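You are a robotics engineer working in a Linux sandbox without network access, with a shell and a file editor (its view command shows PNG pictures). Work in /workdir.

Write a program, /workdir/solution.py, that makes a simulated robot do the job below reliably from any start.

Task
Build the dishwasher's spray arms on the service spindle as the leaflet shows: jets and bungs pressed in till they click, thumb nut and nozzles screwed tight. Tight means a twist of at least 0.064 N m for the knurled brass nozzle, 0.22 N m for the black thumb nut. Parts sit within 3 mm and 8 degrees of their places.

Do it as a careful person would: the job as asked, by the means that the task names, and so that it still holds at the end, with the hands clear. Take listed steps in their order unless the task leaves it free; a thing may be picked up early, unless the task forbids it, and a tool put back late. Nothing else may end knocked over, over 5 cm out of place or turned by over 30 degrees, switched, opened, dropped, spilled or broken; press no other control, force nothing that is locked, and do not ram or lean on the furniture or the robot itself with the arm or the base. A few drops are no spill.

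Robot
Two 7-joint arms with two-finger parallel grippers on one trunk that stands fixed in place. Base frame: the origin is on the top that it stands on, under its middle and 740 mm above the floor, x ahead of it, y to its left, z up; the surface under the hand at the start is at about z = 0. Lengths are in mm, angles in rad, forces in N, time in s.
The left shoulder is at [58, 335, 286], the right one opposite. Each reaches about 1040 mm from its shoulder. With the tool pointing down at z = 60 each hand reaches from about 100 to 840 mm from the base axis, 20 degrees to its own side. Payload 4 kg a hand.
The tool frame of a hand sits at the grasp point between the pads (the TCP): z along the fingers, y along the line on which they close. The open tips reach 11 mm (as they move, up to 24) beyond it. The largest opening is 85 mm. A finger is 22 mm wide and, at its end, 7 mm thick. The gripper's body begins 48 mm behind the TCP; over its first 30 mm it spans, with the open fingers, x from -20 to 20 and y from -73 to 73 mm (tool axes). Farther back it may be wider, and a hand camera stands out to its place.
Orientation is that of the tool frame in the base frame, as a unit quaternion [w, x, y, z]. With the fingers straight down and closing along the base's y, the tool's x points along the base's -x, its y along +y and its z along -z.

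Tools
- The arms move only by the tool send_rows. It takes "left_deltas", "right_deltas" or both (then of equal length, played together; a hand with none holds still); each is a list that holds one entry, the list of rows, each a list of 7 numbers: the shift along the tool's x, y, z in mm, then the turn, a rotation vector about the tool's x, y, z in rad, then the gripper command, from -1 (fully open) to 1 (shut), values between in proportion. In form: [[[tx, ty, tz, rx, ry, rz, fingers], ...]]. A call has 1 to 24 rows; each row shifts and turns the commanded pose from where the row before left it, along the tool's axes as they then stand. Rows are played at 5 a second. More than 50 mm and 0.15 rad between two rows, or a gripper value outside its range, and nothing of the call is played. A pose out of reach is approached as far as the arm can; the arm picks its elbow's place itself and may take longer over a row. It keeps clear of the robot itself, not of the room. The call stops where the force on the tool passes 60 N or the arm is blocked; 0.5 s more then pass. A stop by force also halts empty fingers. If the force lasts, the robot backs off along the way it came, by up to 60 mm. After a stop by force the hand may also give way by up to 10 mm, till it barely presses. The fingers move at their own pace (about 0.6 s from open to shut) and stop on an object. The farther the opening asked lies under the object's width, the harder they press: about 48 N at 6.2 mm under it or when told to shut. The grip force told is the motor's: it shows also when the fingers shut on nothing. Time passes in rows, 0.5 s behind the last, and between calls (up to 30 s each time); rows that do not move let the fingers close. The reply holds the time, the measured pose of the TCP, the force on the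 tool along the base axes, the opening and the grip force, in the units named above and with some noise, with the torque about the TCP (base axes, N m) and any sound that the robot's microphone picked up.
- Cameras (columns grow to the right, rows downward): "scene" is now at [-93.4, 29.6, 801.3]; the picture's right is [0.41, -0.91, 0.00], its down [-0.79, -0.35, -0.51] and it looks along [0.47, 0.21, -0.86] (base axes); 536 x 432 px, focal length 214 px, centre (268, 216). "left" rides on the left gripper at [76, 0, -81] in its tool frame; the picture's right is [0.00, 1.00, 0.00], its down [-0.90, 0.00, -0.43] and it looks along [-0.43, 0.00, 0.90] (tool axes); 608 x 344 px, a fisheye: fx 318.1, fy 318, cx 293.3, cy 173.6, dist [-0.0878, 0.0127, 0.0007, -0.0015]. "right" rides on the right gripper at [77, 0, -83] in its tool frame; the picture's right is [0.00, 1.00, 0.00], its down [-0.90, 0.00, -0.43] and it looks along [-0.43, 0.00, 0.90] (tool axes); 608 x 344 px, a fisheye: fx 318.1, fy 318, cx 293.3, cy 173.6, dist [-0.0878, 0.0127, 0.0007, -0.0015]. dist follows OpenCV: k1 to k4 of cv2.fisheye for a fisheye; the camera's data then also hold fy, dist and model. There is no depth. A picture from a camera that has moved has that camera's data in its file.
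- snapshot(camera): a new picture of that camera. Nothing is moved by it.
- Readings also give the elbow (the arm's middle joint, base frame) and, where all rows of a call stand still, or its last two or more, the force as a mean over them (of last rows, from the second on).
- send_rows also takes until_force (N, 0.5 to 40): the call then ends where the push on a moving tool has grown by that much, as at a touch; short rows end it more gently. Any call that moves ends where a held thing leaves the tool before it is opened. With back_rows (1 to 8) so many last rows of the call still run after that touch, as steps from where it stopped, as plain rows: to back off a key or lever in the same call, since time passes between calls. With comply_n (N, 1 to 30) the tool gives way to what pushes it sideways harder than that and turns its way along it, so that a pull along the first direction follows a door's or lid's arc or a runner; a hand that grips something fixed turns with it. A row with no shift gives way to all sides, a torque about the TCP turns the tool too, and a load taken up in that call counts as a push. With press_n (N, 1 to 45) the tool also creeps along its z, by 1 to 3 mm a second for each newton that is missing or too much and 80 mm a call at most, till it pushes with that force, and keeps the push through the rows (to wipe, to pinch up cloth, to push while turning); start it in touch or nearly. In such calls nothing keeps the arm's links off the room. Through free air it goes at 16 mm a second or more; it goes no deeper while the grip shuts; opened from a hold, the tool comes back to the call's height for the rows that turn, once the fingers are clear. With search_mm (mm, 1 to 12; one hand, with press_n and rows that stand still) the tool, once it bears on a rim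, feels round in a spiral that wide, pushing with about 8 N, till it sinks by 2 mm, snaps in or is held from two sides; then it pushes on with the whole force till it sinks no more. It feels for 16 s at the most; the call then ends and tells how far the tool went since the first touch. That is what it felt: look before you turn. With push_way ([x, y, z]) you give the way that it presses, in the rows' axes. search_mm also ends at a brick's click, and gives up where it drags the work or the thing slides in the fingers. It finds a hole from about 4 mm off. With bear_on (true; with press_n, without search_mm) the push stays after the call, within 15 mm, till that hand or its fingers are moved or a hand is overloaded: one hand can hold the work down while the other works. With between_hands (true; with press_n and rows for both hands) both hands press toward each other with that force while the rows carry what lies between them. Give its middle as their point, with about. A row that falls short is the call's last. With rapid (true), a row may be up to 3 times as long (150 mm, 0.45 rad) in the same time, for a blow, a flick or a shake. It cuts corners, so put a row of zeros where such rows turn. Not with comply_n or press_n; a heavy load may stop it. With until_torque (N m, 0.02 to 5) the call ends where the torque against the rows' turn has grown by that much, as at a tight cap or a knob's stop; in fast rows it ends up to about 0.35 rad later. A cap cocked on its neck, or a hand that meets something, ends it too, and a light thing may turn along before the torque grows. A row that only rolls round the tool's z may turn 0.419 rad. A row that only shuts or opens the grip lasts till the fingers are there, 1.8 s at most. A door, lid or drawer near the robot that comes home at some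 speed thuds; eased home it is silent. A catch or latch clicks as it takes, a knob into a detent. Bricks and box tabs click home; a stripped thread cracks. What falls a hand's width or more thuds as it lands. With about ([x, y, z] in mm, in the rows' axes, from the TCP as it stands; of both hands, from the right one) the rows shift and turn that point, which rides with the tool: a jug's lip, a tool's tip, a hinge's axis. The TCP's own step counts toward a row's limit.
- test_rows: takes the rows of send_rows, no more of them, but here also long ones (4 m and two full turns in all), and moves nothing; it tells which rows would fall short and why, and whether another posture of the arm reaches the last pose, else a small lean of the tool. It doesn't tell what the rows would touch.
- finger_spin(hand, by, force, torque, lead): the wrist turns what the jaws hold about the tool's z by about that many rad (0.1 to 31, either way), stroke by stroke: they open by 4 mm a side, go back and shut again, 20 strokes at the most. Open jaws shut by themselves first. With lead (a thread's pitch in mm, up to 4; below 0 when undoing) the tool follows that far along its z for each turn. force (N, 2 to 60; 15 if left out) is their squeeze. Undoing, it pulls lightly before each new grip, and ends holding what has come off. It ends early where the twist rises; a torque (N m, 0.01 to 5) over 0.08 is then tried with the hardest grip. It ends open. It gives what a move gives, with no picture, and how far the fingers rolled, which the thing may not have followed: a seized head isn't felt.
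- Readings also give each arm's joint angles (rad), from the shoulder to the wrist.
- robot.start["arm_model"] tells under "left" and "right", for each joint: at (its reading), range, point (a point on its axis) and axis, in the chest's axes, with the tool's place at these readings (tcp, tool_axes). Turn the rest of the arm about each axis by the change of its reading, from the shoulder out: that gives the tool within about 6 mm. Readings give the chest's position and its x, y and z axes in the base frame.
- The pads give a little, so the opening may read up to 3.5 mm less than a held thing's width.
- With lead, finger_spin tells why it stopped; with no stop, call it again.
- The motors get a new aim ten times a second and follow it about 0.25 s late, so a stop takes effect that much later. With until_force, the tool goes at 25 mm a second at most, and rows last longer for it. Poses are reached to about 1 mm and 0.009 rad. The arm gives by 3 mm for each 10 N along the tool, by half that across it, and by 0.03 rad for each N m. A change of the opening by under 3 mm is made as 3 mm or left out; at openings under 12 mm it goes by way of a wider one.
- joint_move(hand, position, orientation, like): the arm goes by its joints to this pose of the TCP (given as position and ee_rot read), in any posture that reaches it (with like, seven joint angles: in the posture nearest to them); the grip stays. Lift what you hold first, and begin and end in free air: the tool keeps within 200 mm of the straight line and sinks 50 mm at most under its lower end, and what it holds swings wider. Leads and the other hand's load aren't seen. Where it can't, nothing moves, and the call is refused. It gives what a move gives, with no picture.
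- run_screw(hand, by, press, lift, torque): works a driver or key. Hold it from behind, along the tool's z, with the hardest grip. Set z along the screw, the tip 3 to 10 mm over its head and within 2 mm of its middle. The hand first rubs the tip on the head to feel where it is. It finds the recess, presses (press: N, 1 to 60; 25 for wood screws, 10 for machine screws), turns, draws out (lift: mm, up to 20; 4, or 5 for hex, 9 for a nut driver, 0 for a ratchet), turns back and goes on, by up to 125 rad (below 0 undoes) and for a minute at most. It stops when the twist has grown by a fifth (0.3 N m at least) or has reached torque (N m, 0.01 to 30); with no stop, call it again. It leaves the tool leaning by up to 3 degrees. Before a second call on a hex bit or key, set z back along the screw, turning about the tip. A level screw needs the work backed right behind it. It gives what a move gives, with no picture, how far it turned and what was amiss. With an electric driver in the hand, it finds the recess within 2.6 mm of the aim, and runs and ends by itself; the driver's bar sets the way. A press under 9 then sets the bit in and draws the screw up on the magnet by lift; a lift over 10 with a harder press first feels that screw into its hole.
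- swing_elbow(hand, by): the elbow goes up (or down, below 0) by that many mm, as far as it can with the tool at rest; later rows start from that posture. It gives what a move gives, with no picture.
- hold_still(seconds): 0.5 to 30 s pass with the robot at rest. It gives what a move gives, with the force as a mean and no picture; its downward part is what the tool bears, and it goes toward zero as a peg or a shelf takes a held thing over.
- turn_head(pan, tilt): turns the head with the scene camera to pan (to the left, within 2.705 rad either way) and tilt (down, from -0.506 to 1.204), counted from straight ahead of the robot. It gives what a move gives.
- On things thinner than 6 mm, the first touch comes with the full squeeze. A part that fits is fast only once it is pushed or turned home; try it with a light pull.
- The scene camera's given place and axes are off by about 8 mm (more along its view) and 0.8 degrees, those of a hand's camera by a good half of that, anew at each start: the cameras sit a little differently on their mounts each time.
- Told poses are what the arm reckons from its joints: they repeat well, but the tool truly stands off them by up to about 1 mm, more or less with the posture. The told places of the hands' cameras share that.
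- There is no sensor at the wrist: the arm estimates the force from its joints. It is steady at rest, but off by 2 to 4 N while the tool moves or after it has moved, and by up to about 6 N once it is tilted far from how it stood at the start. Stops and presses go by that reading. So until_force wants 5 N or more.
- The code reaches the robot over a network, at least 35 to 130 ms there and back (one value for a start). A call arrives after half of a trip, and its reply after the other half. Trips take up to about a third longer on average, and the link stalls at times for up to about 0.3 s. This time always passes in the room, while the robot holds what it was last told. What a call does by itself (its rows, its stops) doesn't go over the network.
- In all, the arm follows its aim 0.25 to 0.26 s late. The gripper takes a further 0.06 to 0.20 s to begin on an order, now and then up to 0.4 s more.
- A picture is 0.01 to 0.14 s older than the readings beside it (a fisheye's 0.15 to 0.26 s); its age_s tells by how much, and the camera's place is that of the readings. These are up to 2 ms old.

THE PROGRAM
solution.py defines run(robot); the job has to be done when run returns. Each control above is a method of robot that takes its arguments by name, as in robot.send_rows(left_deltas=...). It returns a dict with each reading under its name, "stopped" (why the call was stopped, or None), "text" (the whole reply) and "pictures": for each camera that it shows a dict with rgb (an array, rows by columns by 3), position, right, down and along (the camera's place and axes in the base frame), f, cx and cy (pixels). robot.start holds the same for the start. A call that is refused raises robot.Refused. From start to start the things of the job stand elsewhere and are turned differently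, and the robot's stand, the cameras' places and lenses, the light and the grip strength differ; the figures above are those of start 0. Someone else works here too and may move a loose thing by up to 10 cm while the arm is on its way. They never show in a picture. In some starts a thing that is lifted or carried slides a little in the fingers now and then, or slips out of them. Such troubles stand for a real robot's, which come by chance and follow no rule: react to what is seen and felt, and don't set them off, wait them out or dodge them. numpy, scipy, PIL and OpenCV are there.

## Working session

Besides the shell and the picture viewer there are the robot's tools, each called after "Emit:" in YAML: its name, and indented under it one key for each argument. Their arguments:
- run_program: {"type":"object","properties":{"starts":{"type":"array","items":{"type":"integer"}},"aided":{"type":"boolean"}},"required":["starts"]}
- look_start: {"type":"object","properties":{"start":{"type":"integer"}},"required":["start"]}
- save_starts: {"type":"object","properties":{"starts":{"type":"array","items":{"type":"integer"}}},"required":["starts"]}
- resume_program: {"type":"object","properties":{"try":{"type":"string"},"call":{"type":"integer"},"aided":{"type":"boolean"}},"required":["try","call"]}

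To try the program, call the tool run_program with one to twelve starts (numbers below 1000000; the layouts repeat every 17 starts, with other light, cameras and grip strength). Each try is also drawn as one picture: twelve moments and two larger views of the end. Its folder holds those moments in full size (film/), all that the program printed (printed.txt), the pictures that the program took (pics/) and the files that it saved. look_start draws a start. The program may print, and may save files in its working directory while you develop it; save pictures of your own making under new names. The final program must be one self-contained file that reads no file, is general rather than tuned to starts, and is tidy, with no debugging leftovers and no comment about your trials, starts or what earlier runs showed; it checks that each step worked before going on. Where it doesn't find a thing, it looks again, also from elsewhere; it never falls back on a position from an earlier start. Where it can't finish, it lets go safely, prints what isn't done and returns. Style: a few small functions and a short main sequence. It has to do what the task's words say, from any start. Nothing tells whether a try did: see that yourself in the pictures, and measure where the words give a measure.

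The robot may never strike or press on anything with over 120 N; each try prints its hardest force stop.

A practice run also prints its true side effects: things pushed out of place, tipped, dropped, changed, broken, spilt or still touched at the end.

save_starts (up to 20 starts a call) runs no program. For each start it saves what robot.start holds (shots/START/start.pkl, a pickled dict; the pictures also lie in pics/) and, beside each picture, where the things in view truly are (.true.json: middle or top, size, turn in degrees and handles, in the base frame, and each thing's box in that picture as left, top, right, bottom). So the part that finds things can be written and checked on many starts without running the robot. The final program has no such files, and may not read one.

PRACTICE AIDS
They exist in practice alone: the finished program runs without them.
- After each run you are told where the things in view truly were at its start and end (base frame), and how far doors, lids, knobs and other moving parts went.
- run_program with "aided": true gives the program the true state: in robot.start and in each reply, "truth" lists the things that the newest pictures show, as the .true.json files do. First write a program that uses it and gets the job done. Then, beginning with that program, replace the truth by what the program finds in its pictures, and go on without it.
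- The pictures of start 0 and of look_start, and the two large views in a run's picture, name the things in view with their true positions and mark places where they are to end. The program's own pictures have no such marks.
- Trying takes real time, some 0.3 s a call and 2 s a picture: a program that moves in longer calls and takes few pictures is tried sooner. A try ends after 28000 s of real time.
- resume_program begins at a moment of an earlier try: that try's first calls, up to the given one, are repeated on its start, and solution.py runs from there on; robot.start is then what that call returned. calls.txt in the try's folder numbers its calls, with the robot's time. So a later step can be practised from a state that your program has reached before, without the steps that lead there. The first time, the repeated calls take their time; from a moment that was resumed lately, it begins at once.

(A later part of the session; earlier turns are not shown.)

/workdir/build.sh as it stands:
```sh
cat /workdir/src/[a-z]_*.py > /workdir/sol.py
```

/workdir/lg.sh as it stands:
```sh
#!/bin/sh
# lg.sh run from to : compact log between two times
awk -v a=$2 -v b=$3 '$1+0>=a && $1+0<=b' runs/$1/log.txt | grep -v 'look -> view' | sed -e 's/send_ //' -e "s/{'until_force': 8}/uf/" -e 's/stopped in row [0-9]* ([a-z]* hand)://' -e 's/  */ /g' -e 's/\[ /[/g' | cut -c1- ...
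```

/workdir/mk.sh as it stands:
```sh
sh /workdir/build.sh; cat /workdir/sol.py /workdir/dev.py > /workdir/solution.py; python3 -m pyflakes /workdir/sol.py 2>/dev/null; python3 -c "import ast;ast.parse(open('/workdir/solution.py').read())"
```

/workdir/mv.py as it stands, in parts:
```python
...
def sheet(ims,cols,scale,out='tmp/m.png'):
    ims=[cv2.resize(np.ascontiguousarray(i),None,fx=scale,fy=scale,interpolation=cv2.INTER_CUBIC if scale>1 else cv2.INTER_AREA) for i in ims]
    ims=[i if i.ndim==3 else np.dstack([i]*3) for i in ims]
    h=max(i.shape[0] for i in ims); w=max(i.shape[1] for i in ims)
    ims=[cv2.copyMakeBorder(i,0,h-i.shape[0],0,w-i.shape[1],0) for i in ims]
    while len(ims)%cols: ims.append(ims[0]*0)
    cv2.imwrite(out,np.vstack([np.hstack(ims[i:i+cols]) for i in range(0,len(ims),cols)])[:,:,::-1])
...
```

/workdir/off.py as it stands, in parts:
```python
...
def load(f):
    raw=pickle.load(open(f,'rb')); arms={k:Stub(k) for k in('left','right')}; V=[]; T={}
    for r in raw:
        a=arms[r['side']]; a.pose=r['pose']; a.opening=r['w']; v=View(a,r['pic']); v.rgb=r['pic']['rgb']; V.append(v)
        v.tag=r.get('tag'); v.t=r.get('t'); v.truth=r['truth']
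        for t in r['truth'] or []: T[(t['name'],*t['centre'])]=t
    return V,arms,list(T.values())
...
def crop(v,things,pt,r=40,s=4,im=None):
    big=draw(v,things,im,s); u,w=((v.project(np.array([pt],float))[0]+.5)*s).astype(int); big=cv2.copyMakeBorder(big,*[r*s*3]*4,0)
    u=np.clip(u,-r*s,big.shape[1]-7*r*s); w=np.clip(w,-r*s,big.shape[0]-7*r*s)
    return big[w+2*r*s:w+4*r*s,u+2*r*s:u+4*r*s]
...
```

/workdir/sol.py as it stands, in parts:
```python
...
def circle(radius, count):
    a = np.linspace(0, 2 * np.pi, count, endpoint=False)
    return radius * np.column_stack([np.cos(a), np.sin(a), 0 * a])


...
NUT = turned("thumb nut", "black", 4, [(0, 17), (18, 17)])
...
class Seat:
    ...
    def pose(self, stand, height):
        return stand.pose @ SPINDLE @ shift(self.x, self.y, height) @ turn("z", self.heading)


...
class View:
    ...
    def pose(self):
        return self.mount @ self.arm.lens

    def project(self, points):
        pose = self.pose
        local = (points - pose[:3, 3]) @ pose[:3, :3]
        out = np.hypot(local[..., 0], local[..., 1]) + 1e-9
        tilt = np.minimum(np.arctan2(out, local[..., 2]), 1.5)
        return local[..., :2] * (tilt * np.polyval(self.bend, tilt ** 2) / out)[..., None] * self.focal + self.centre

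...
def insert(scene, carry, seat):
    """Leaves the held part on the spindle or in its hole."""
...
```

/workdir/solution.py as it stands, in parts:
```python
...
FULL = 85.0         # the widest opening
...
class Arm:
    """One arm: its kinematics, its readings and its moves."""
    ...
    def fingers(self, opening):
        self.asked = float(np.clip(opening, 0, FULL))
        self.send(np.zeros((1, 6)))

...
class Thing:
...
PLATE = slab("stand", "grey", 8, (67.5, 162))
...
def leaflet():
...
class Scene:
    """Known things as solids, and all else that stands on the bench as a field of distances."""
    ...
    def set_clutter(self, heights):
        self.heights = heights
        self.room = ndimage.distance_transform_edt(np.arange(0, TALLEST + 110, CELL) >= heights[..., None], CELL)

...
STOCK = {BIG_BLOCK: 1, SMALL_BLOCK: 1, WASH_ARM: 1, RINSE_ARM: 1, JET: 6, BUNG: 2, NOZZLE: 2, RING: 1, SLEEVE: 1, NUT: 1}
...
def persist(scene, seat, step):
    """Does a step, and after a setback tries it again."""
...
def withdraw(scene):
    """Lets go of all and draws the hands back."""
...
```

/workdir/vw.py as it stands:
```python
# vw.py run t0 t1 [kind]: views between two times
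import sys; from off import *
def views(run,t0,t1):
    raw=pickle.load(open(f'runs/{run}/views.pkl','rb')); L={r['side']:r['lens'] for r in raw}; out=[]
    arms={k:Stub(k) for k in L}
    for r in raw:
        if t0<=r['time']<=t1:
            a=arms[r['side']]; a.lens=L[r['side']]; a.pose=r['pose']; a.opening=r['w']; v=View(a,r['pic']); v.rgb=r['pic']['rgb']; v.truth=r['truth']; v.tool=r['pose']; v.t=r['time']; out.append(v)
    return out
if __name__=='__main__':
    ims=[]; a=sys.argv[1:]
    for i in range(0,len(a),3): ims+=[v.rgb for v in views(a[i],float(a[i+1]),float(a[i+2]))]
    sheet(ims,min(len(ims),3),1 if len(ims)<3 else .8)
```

```bash
cd /workdir && cat > tmp/tail2.py <<'E'

# ======== practice harness ========
def _part(robot):
    D = '/workdir/runs/039_start112/'
    d = _pk.load(open(D + 'scene1261.pkl', 'rb')); lens = {r['side']: r['lens'] for r in _pk.load(open(D + 'views.pkl', 'rb'))}
    if 'arm_model' not in robot.start: robot.start['arm_model'] = _pk.load(open('/workdir/shots/17/start.pkl', 'rb'))['arm_model']
    K = {k.name: k for k in (PLATE, *STOCK)}
    scene = Scene([Arm(robot, "left"), Arm(robot, "right")])
    for a in scene.arms: a.lens = lens[a.side]; a.fingers(FULL)
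    scene.things = [Thing(K[n], p, l) for n, p, l in d['things']]; scene.stand = scene.things[0]; scene.set_clutter(d['H']); scene.ready = list(scene.arms)
    try:
        for seat in leaflet()[-3:]: persist(scene, seat, fit_part)
    except Setback as e: print('Stopped', e)
    withdraw(scene)
_run = _part
E
ls shots | head -30 | tr '\n' ' '; sh mk.sh; cat tmp/tail2.py >> solution.py; tail -3 runs/039_start112/calls.txt; grep -n "^649\| 649" runs/039_start112/calls.txt | head -3
```

```text
0 1 10 11 12 13 14 15 16 17 18 19 2 20 21 22 23 24 25 26 27 28 29 3 30 31 32 33 4 5 919 1976.4 s send_rows
920 1979.4 s joint_move
921 1982.8 s joint_move
649:649 1262.2 s snapshot
```

Emit:
resume_program:
  try: "039_start112"
  call: 648

```text
start 112: the program ran to its end; ended at 3234 s after 735 calls; force stops 0; side effects: none; picture: runs/040_start112/film.png
truly, at the start (base frame, mm): bearing ring middle [213.0, -276.0, 5.0], turned -83.0 degrees; grey wash arm middle [249.0, -30.0, 11.0], turned -91.0 degrees; spacer sleeve middle [424.0, -205.0, 15.0], turned -96.0 degrees; steel rinse arm middle [341.0, -326.0, 7.0], turned 88.0 degrees; blue jet middle [427.0, 22.0, 16.0], turned 5.0 degrees; blue jet middle [371.0, 71.0, 16.0], turned 74.0 degrees; blue jet middle [318.0, 145.0, 8.0], turned 94.0 degrees; blue jet middle [306.0, -15.0, 8.0], turned 84.0 degrees; blue jet middle [427.0, 91.0, 16.0], turned 27.0 degrees; blue jet middle [132.0, 199.0, 8.0], turned -103.0 degrees; red bung middle [190.0, -2.0, 11.0], turned 175.0 degrees; red bung middle [408.0, 365.0, 11.0], turned 77.0 degrees; knurled brass nozzle middle [191.0, -123.0, 10.0], turned 70.0 degrees; knurled brass nozzle middle [510.0, 82.0, 10.0], turned 102.0 degrees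; black thumb nut middle [504.0, -44.0, 9.0], turned 8.0 degrees; spray arm leaflet middle [650.0, -28.0, 133.0], turned -93.0 degrees
truly, at the end (base frame, mm): grey wash arm middle [390.0, -30.0, 48.0], turned -90.0 degrees; spacer sleeve middle [390.0, -30.0, 74.0], turned -70.0 degrees; steel rinse arm middle [390.0, -30.0, 96.0], turned 0.0 degrees; blue jet middle [391.0, 83.0, 63.0], turned 61.0 degrees; blue jet middle [390.0, 15.0, 63.0], turned 50.0 degrees; blue jet middle [390.0, 50.0, 64.0], turned 124.0 degrees; red bung middle [185.0, 197.0, 11.0], turned -168.0 degrees; red bung middle [391.0, 116.0, 61.0], turned -34.0 degrees; knurled brass nozzle middle [189.0, -123.0, 9.0], turned 160.0 degrees; knurled brass nozzle middle [510.0, 82.0, 10.0], turned 102.0 degrees; black thumb nut middle [61.0, -23.0, 9.0], turned 116.0 degrees; long divider middle [335.0, -622.0, 36.0], turned 0.0 degrees; short divider middle [335.0, -570.0, 36.0], turned 0.0 degrees; small blue beaker rack middle [312.0, -820.0, 57.0], turned -90.0 degrees; short divider middle [335.0, -518.0, 36.0], turned 0.0 degrees; red locking cap middle [485.0, -640.0, 10.0], turned 0.0 degrees
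1306 setback: the thumb nut does not lie as it did
1582 setback: the thumb nut is not on its thread
1802 setback: no hand gets at the thumb nut
1949 setback: no hand gets at the thumb nut
2101 setback: no hand gets at the thumb nut
2185 setback: no hand gets at the thumb nut
2440 setback: no hand gets at the thumb nut
2629 setback: no hand gets at the thumb nut
2698 setback: no hand gets at the thumb nut
2740 setback: no hand gets at the thumb nut
3062 setback: no hand gets at the thumb nut
3211 setback: no hand gets at the thumb nut
Stopped no hand gets at the thumb nut
time 3234, cpu 189
```

```bash
cd /workdir && ./lg.sh 040_start112 0 1600 215 | grep -v " joint " | cut -c1-215 | head -120
```

```text
 1288.6 #1 l [240.3 700. 340.4] F [0.2 -0.1 -0.4] w 84.8 g0 
 1289.4 #2 r [490.2 -46.8 188. ] F [-2.3 -1.3 2.2] w 85.2 g0 
 1289.4 fit_part ('thumb nut', 0, 0)
 1289.4 plan_building -> None (3.3s)
 1289.4 plan_moving -> thumb nut [326.1 5.1 9. ] tilt 0 hd 117.3 by right tilt 32/32 grip 1.6 cost 2.0/2.0 spare 14/14 to [266.5 35.5 34.4] (5.8s)
 1289.4 take [321.9 10.6 34.4]
 1305.6 #4 r [307.7 30.4 78.7] F [-1.7 1.2 1. ] w 48.4 g0 
 1305.6 !! SETBACK the thumb nut does not lie as it did
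 1307.0 #6 r [307.6 30.6 91.4] F [-2.5 0.2 1.6] w 48.4 g0 
 1308.4 #7 r [307. 30.7 174.7] F [-1.1 -1.3 1.5] w 48.4 g0 
 1308.4 seek ('thumb nut', array([326.1, 5.1, 9. ]))
 1319.4 #9 r [310. 45.6 188.2] F [-1.9 -0.2 1.4] w 85.2 g0 
 1325.7 #12 r [369.1 -1.5 188. ] F [-2.9 0.5 1.9] w 85.2 g0 
 1332.3 #15 r [237. 111.2 133.9] F [0.1 -0.6 2.5] w 85.2 g0 
 1346.0 #21 r [236.4 -31.8 133.6] F [-1.4 -0.5 1.9] w 85.2 g0 
 1358.8 #27 r [185.8 5.9 188.6] F [-0.7 0. 2.7] w 85.2 g0 
 1364.9 #30 r [255. -27.7 200.2] F [-2.5 0.1 1. ] w 85.2 g0 
 1373.7 #33 r [375. 68.8 133.7] F [-2.4 -0.7 1. ] w 85.2 g0 
 1380.0 #37 r [328.6 -96.8 195.8] F [-0.6 0.7 2. ] w 85.2 g0 
 1386.1 #40 r [444.5 12.7 212.2] F [-1.2 -1.2 1. ] w 85.2 g0 
 1393.4 #43 r [489.8 -46.8 188.3] F [-1.3 -0.3 2.3] w 85.2 g0 
 1401.8 #46 r [180.2 201.5 211.3] F [-2.5 -0.1 0.8] w 85.2 g0 
 1409.7 #49 r [252.5 179.7 188.2] F [-1.8 0.8 2.2] w 85.2 g0 
 1417.3 #52 r [433.2 211.3 199.6] F [-2.9 0. 1. ] w 85.2 g0 
 1425.0 #55 r [494.1 163.5 199.8] F [-2.4 0.1 2.2] w 85.2 g0 
 1431.8 #58 r [207.3 -187.1 188.3] F [-3.3 0.7 3.5] w 85.2 g0 
 1436.8 #61 r [248.5 -249.8 188.1] F [-3. -0.1 1.6] w 85.2 g0 
 1442.7 #64 r [461.6 -188.4 188.5] F [-3.2 -0.7 1.3] w 85.2 g0 
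 1448.9 #67 r [479.9 -261. 188.5] F [-1. -1.5 2.2] w 85.2 g0 
 1461.2 #72 l [221.3 411.6 188.9] F [2. 0.8 0. ] w 84.8 g0 
 1466.0 #75 l [240.9 339. 188.4] F [0.2 -0.5 -1.1] w 84.8 g0 
 1471.8 #78 l [467.7 409. 188.9] F [0. 0. -1.] w 84.8 g0 
 1477.9 #81 l [475.7 334.3 188. ] F [-0.4 -0.3 -0.1] w 84.8 g0 
 1493.4 #87 r [249.1 -410.8 188.3] F [-1.1 0.4 2.6] w 85.2 g0 
 1499.2 #91 r [207.3 -474. 188.2] F [-2.9 -0.3 1.1] w 85.2 g0 
 1510.6 #96 r [481.1 -398.2 200.4] F [-1. -1.4 2.5] w 85.2 g0 
 1517.6 #99 r [548.5 -494.6 188. ] F [-0.7 -0.6 2.9] w 85.2 g0 
 1517.6 seek -> thumb nut [307.5 36.1 9. ] tilt 0 hd -25.4 score 0.67 (8.0s)
 1517.6 fit_part ('thumb nut', 0, 0)
 1517.6 plan_building -> thumb nut [307.5 36.1 9. ] tilt 0 hd -25.4 by right tilt 0/0 grip 0.0 cost 0.7/0.4 spare 7/14 to [389.7 -30.5 139.1] (1.9s)
 1517.6 take [307.5 36.1 27.1]
 1527.6 #103 r [308.3 35.7 72.3] F [-2. -0.4 2.9] w 41.6 g0 
 1527.6 close_look -> thumb nut [309. 33.7 9. ] tilt 0 hd 36.9 moved [1.5 -2.4 -0. ] (0.1s)
 1529.0 #105 r [308.6 33.9 51.8] F [-1.8 -0.2 1.6] w 41.6 g0 
 1531.0 #106 r uf [309. 32.9 26.7] F [-1.2 -1.8 0.9] w 41.6 g0 
 1532.2 #107 r [309.1 32.9 26.6] F [-1.1 -1.9 1. ] w 34.0 g17 
 1533.4 #108 r [309.3 33. 38.9] F [-2.3 -0.7 0.4] w 34.0 g16 
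 1534.8 #109 r [308.5 33. 138.5] F [-2.2 -0.9 1.7] w 34.0 g16 
 1534.8 insert ('thumb nut', 0, 0, array([389.7, -30.5, 139.1]))
 1539.7 #114 r [390. -30.6 155.4] F [-1.2 -0.6 3.1] w 34.0 g17 
 1540.7 #115 r [389.9 -30.6 155.2] F [-1.1 -0.6 3.1] w 34.0 g55 
 1542.4 #116 r uf [390. -30.5 145.6] F [-3.1 -0.2 2.6] w 34.0 g55 FORCE
 1543.5 #117 r uf [390.1 -30.4 145.6] F [-2.4 -0.4 1.9] w 34.0 g55 FORCE
 1550.3 #118 r {'press_n': 12, 'search_mm': 7} [389.9 -34.6 129.8] F [-1.1 -0.4 4.3] w 34.0 g55 the right tool went since the first touch: [-0.2, -4.4, -15.6] | it sank and bears again, or is held from two sides; th
 1551.3 #119 r uf [389.7 -35.1 137.2] F [-0.9 0.5 1.7] w 34.0 g55 
 1552.3 #120 r [389.6 -35.1 137.1] F [-0.9 0.8 1.8] w 48.8 g0 
 1553.3 #121 r [390.6 -34.9 149.6] F [-2.6 0.6 1.6] w 48.8 g0 
 1554.3 #122 r [390.2 -34.7 176.1] F [-2.9 2.3 0.4] w 48.8 g0 
 1554.3 screw_tight ('thumb nut', 0, 0)
 1557.2 #124 r [389.6 -30.2 160.7] F [-2. -1.4 0.7] w 48.8 g0 
 1559.0 #125 r uf [389.9 -30.4 139.3] F [-2.7 -2.1 2. ] w 48.8 g0 
 1560.2 #126 r [389.9 -30.4 139.3] F [-2.8 -2. 2.1] w 22.4 g59 
 1561.4 #127 r [389.8 -30.5 139.2] F [-2.6 -1.6 2.1] w 48.0 g0 
 1561.4 clear_seat ('thumb nut', 0, 0)
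 1562.4 #128 r [389.3 -30.3 151.9] F [-1.6 -1.1 2.2] w 48.0 g0 
 1563.4 #129 r [390.1 -30.5 176.9] F [-2.8 0.2 1.2] w 48.0 g0 
 1568.0 #131 r [389.4 -29.8 160.5] F [-2.1 -1.4 1.1] w 70.0 g0 
 1569.8 #132 r uf [389.7 -30.6 139. ] F [-1.8 -1.2 2.6] w 70.0 g0 
 1570.8 #133 r [390.4 -30.5 138.9] F [-1.3 -0.3 2.8] w 49.2 g0 
 1572.0 #134 r [390.4 -30.5 138.9] F [-1.4 -0.4 2.8] w 46.0 g0 
 1573.3 #135 r [390.4 -30.5 138.9] F [-1.4 -0.3 2.7] w 42.0 g0 
 1574.6 #136 r [390.4 -30.5 138.9] F [-1.2 -0.3 2.9] w 39.2 g0 
 1575.9 #137 r [390.4 -30.5 138.9] F [-1.4 -0.3 2.8] w 36.0 g0 
 1577.2 #138 r [390. -30.6 138.6] F [-1.7 -0.2 2.8] w 33.2 g0 
 1578.5 #139 r [390. -30.7 138.6] F [-1.5 -0.2 2.5] w 30.0 g0 
 1579.8 #140 r [390. -30.7 138.5] F [-1.6 -0.1 2.6] w 26.0 g0 
 1581.1 #141 r [390. -30.7 138.5] F [-1.5 -0.1 2.6] w 23.2 g1 
 1582.1 #142 r [390. -30.7 138.6] F [-1.6 -0.2 2.7] w 23.2 g18 
 1582.1 !! SETBACK the thumb nut is not on its thread
 1583.1 #143 r [389.7 -31. 150.9] F [-0.7 -2.6 1.2] w 23.2 g18 
 1584.1 #144 r [390.1 -30.4 180.2] F [-2.4 -0.4 1.5] w 23.2 g18 
 1584.1 seek ('thumb nut', array([389.7, -30.5, 121. ]))
 1597.8 #146 r [378.9 11.7 211.1] F [-1.3 -0.5 2.3] w 84.8 g0 heard: thud
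```

```bash
cd /workdir && cat runs/039_start112/printed.txt | head; ./lg.sh 039_start112 780 1010 200 | grep -v " joint " | grep -v "^ *[0-9.]* #" | head -50
```

```text
228 setback: the bearing ring slipped
283 setback: the wash arm slipped
835 setback: the bung does not lie as it did
868 setback: the bung slipped
1231 setback: the thumb nut is not on its thread
1262 setback: no hand gets at the thumb nut
1327 setback: no hand gets at the thumb nut
1426 setback: no hand gets at the thumb nut
1459 setback: no hand gets at the thumb nut
1518 setback: no hand gets at the thumb nut
 781.4 close_look -> jet [183.7 87.3 8. ] tilt 90 hd -119.5 moved [3.7 -2.1 -0. ] (0.1s)
 788.3 insert ('jet', 0, -113, array([404.5, -156.2, 79.4]))
 807.9 press_home ('jet', 0, -113)
 822.0 fit_part ('bung', 0, 146)
 822.0 plan_building -> bung [189.4 -1.6 11. ] tilt 0 hd -124.0 by right tilt 0/0 grip 0.0 cost 0.2/0.2 spare 14/14 to [390.1 115.5 90.5] (3.2s)
 822.0 take [189.4 -1.6 34.5]
 835.0 !! SETBACK the bung does not lie as it did
 837.8 seek ('bung', array([189.4, -1.6, 11. ]))
 849.7 seek -> bung [162.2 -4.4 11. ] tilt 0 hd -104.9 score 0.84 (0.6s)
 849.7 fit_part ('bung', 0, 146)
 849.7 plan_building -> bung [162.2 -4.4 11. ] tilt 0 hd -104.9 by right tilt 0/0 grip 0.0 cost 0.3/0.2 spare 14/14 to [390.1 115.5 90.5] (2.9s)
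 849.7 take [162.2 -4.4 34.5]
 857.8 close_look -> bung [162.6 -3.5 11. ] tilt 0 hd -98.5 moved [0.4 0.9 -0. ] (0.3s)
 864.9 insert ('bung', 0, 146, array([390.1, 115.5, 90.5]))
 867.9 !! SETBACK the bung slipped
 870.6 seek ('bung', array([270.8, 77.4, 56.4]))
 899.7 seek -> bung [212.5 87.3 11. ] tilt 180 hd 16.0 score 0.71 (1.0s)
 899.7 fit_part ('bung', 0, 146)
 899.7 plan_building -> bung [409.1 365. 11. ] tilt 0 hd 50.2 by left tilt 0/0 grip 0.0 cost 0.3/0.5 spare 14/14 to [390.1 115.5 90.5] (2.8s)
 899.7 take [409.1 365. 34.5]
 913.5 close_look -> bung [408.6 364.5 11. ] tilt 0 hd 90.2 moved [-0.5 -0.5 -0. ] (0.3s)
 920.6 insert ('bung', 0, 146, array([390.1, 115.5, 90.5]))
 955.2 press_home ('bung', 0, 146)
 970.1 fit_part ('bung', 0, -146)
 970.1 plan_building -> None (0.0s)
 970.1 plan_moving -> bung [212.5 87.3 11. ] tilt 180 hd 16.0 by left tilt 45/45 grip 0.0 cost 0.3/3.9 spare 14/14 to [247.6 -47.4 26.1] (2.9s)
 970.1 take [227.4 91.6 26.2]
 979.4 close_look -> bung [213.1 89.4 11. ] tilt 180 hd -5.2 moved [0.6 2. -0. ] (0.3s)
 986.5 put_down [247.6 -47.4 26.1]
 1006.2 plan_building -> bung [240. -60.5 10.5] tilt 90 hd 60.0 by left tilt 32/58 grip 0.5 cost 1.7/1.3 spare 14/14 to [383.6 -160.5 83.6] (1.0s)
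 1006.2 take [231.7 -74.9 27.5]
```

```bash
cd /workdir && cat > tmp/q19.py <<'E'
import sys; sys.path.insert(0,'/workdir')
from vw import *
ims=[]
def add(run,t0,t1,p,r=36):
    for v in views(run,t0,t1):
        c=crop(v,[],p,r,4); ims.append(np.uint8(255*(c/255.)**.6)); print(run,v.t)
add('039_start112',1240,1262,(326,4,9))
add('040_start112',1305,1346,(315,25,9))
add('040_start112',1527,1528,(308,34,9),50)
for run in ('039_start113','039_start114','039_start115'):
    L=[l for l in open(f'runs/{run}/log.txt') if 'close_look -> thumb' in l][0]; t=float(L.split()[0]); p=[float(x) for x in L.split('[')[1].split(']')[0].split()]
    add(run,t-.1,t+.1,p,50)
ims=[cv2.resize(i,(288,288)) for i in ims]
sheet(ims,5,1)
E
python3 tmp/q19.py; grep -h -o '"name": "black thumb nut[^}]*' shots/17/pics/*.true.json | head -2; cat shots/17/pics/000_scene.true.json | tr -d '\n ' | grep -o '{"name":"blackthumbnut[^}]*'
```

```text
039_start112 1242.0
039_start112 1248.4
039_start112 1255.2
039_start112 1261.8
040_start112 1305.6
040_start112 1319.4
040_start112 1325.7
040_start112 1332.3
040_start112 1346.0
040_start112 1527.6
039_start113 874.7
039_start114 939.2
039_start115 885.2
"name": "black thumb nut", "centre": [182.0, 153.0, 9.0], "size": [34.0, 34.0, 18.0], "yaw": -86.0, "tilt": 0, "foot_top_z": [0.0, 18.0], "box": [1, -23, 31, 15]
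"name": "black thumb nut", "centre": [182.0, 153.0, 9.0], "size": [34.0, 34.0, 18.0], "yaw": -86.0, "tilt": 0, "foot_top_z": [0.0, 18.0], "box": [378, -44, 407, -18]
{"name":"blackthumbnut","centre":[182.0,153.0,9.0],"size":[34.0,34.0,18.0],"yaw":-86.0,"tilt":0,"foot_top_z":[0.0,18.0],"box":[256,236,267,247]
```

View /workdir/tmp/m.png

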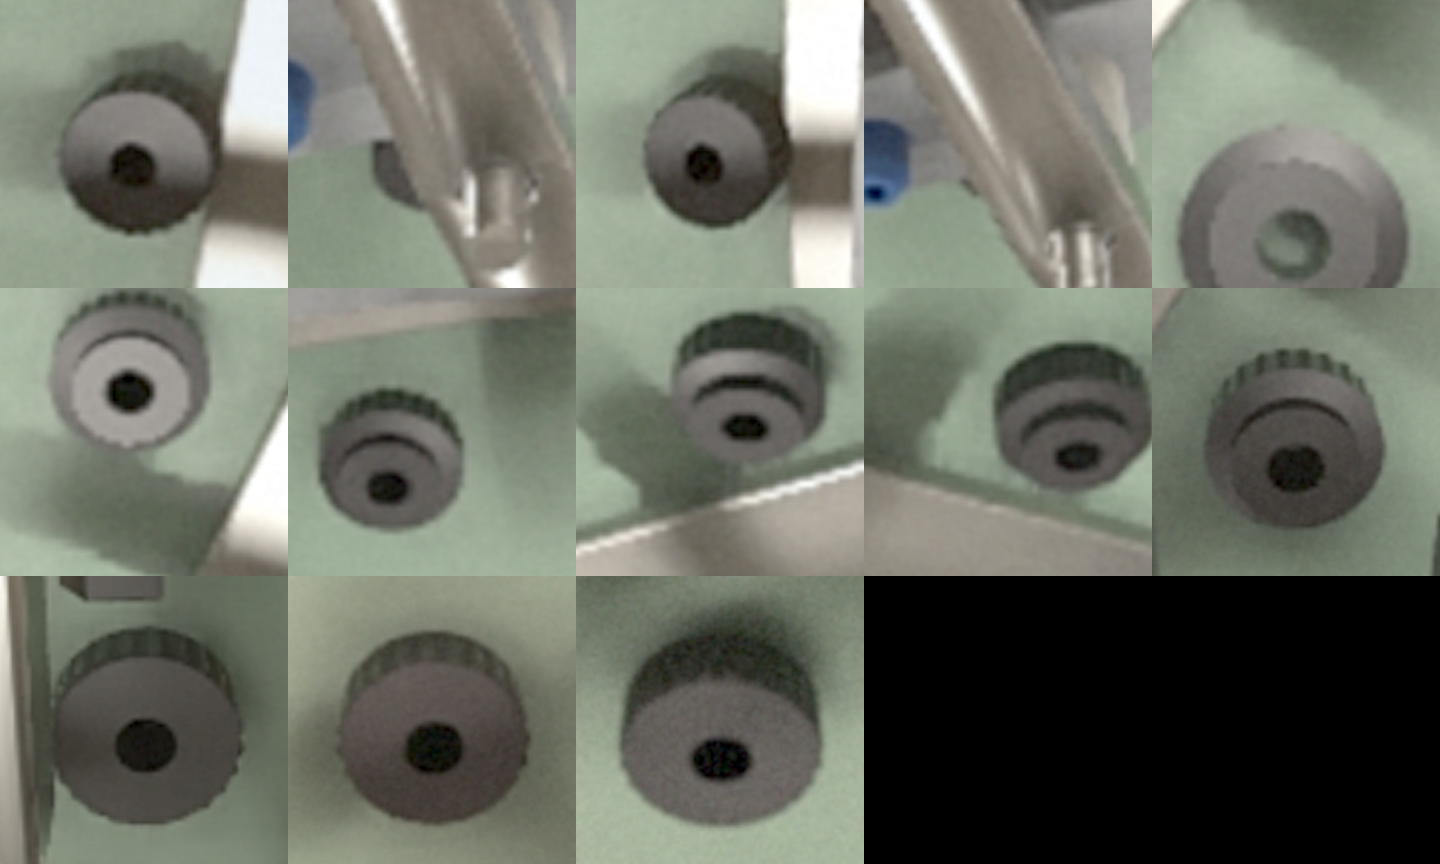

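```bash
cd /workdir
cat > tmp/q20.py <<'E'
import sys; sys.path.insert(0,'/workdir')
from vw import *
from scipy.optimize import minimize
V=views('040_start112',1305,1528); V=[v for v in V if v.t<1347 or v.t>1527]
def tile(v,p,rings,r=32,s=6):
    big=cv2.resize(np.uint8(255*(v.rgb/255.)**.6),None,fx=s,fy=s,interpolation=cv2.INTER_CUBIC)
    for z,rad,col in rings:
        for u,w in (v.project(circle(rad,28)+[*p,z])+.5)*s: cv2.circle(big,(int(u),int(w)),1,col,-1)
    u,w=((v.project(np.array([[*p,9.]]))[0]+.5)*s).astype(int); r=int(26*318/np.linalg.norm(v.pose[:3,3]-[*p,9])*s)
    big=cv2.copyMakeBorder(big,r,r,r,r,0); return cv2.resize(big[w:w+2*r,u:u+2*r],(380,380))
rings=[(18,11.7,(255,0,0)),(14,11.7,(255,255,0)),(13,17,(0,255,255)),(3,17,(255,0,255))]
ims=[tile(v,(308.3,35.2),rings) for v in V[1:]]
V=[v for v in views('039_start112',1240,1262)]
rings=[(18,6,(255,0,0)),(15,17,(0,255,255)),(5,17,(255,0,255))]
ims+=[tile(v,(325.5,3),rings) for v in V[::2]]
sheet(ims,4,1)
E
python3 tmp/q20.py
python3 - <<'E'
import pickle,glob
for f in sorted(glob.glob('/workdir/runs/03[0-9]*/views.pkl')):
    raw=pickle.load(open(f,'rb')); s={}
    for r in raw:
        for t in r['truth'] or []:
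            if any(k in t['name'] for k in('ring','sleeve','nut')) and t['tilt']>30: s.setdefault((t['name'],t['tilt'],tuple(t['centre'])),[]).append(round(r['time']))
    for k,v in s.items(): print(f.split('/')[3],k,v[:6])
E
```

```text
035_start20 ('bearing ring', 166, (324.0, 12.0, 9.0)) [158, 165, 171]
035_start20 ('bearing ring', 180, (389.0, 70.0, 33.0)) [200]
035_start21 ('spacer sleeve', 90, (514.0, -64.0, 13.0)) [1283, 1291, 1302]
035_start23 ('spacer sleeve', 90, (439.0, 694.0, 12.0)) [2967, 2974, 2982]
035_start23 ('spacer sleeve', 90, (204.0, 740.0, 13.0)) [3011, 3017, 3024, 3031]
035_start23 ('black thumb nut', 90, (382.0, 549.0, 25.0)) [3182, 3190, 3197, 3202, 3208, 3215]
035_start23 ('black thumb nut', 90, (372.0, 561.0, 25.0)) [3557, 3564, 3571, 3577, 3582, 3590]
```

View /workdir/tmp/m.png

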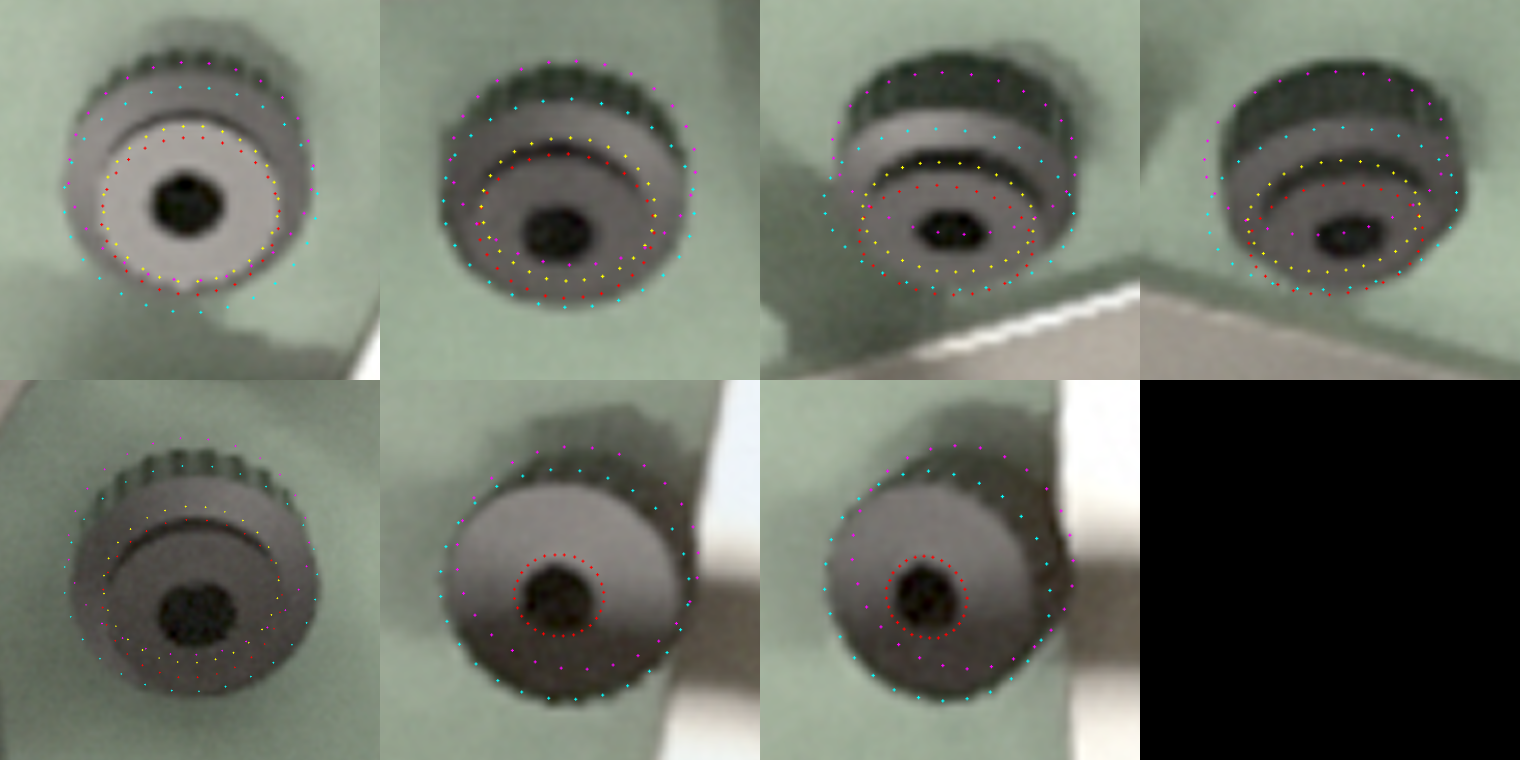

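```bash
cd /workdir && cat > tmp/q21.py <<'E'
import sys; sys.path.insert(0,'/workdir')
from vw import *
def tile(v,p,g=.6,s=6):
    big=cv2.resize(np.uint8(255*(v.rgb/255.)**g),None,fx=s,fy=s,interpolation=cv2.INTER_CUBIC)
    u,w=((v.project(np.array([p],float))[0]+.5)*s).astype(int); r=int(28*318/np.linalg.norm(v.pose[:3,3]-p)*s)
    if not(0<u<big.shape[1] and 0<w<big.shape[0]): return np.zeros((250,250,3),np.uint8)
    big=cv2.copyMakeBorder(big,r,r,r,r,0); return cv2.resize(big[w:w+2*r,u:u+2*r],(250,250))
if __name__=='__main__':
    ims=[tile(v,(324,12,9),1.5) for v in views('035_start20',157,172)]
    for run in ('039_start113','039_start114','039_start115'):
        L=[l for l in open(f'runs/{run}/log.txt') if 'close_look -> bearing' in l][0]; t=float(L.split()[0]); p=[float(x) for x in L.split('[')[1].split(']')[0].split()]
        ims+=[tile(v,p,1.5) for v in views(run,t-.1,t+.1)]
    ims+=[tile(v,(514,-64,13),1.5) for v in views('035_start21',1282,1303)]
    ims+=[tile(v,(204,740,13),1.5) for v in views('035_start23',3010,3025)]
    ims+=[tile(v,(382,549,25)) for v in views('035_start23',3181,3216)]
    ims+=[tile(v,(372,561,25)) for v in views('035_start23',3556,3591)]
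    sheet(ims,6,1)
E
python3 tmp/q21.py
```

```text
(no output)
```

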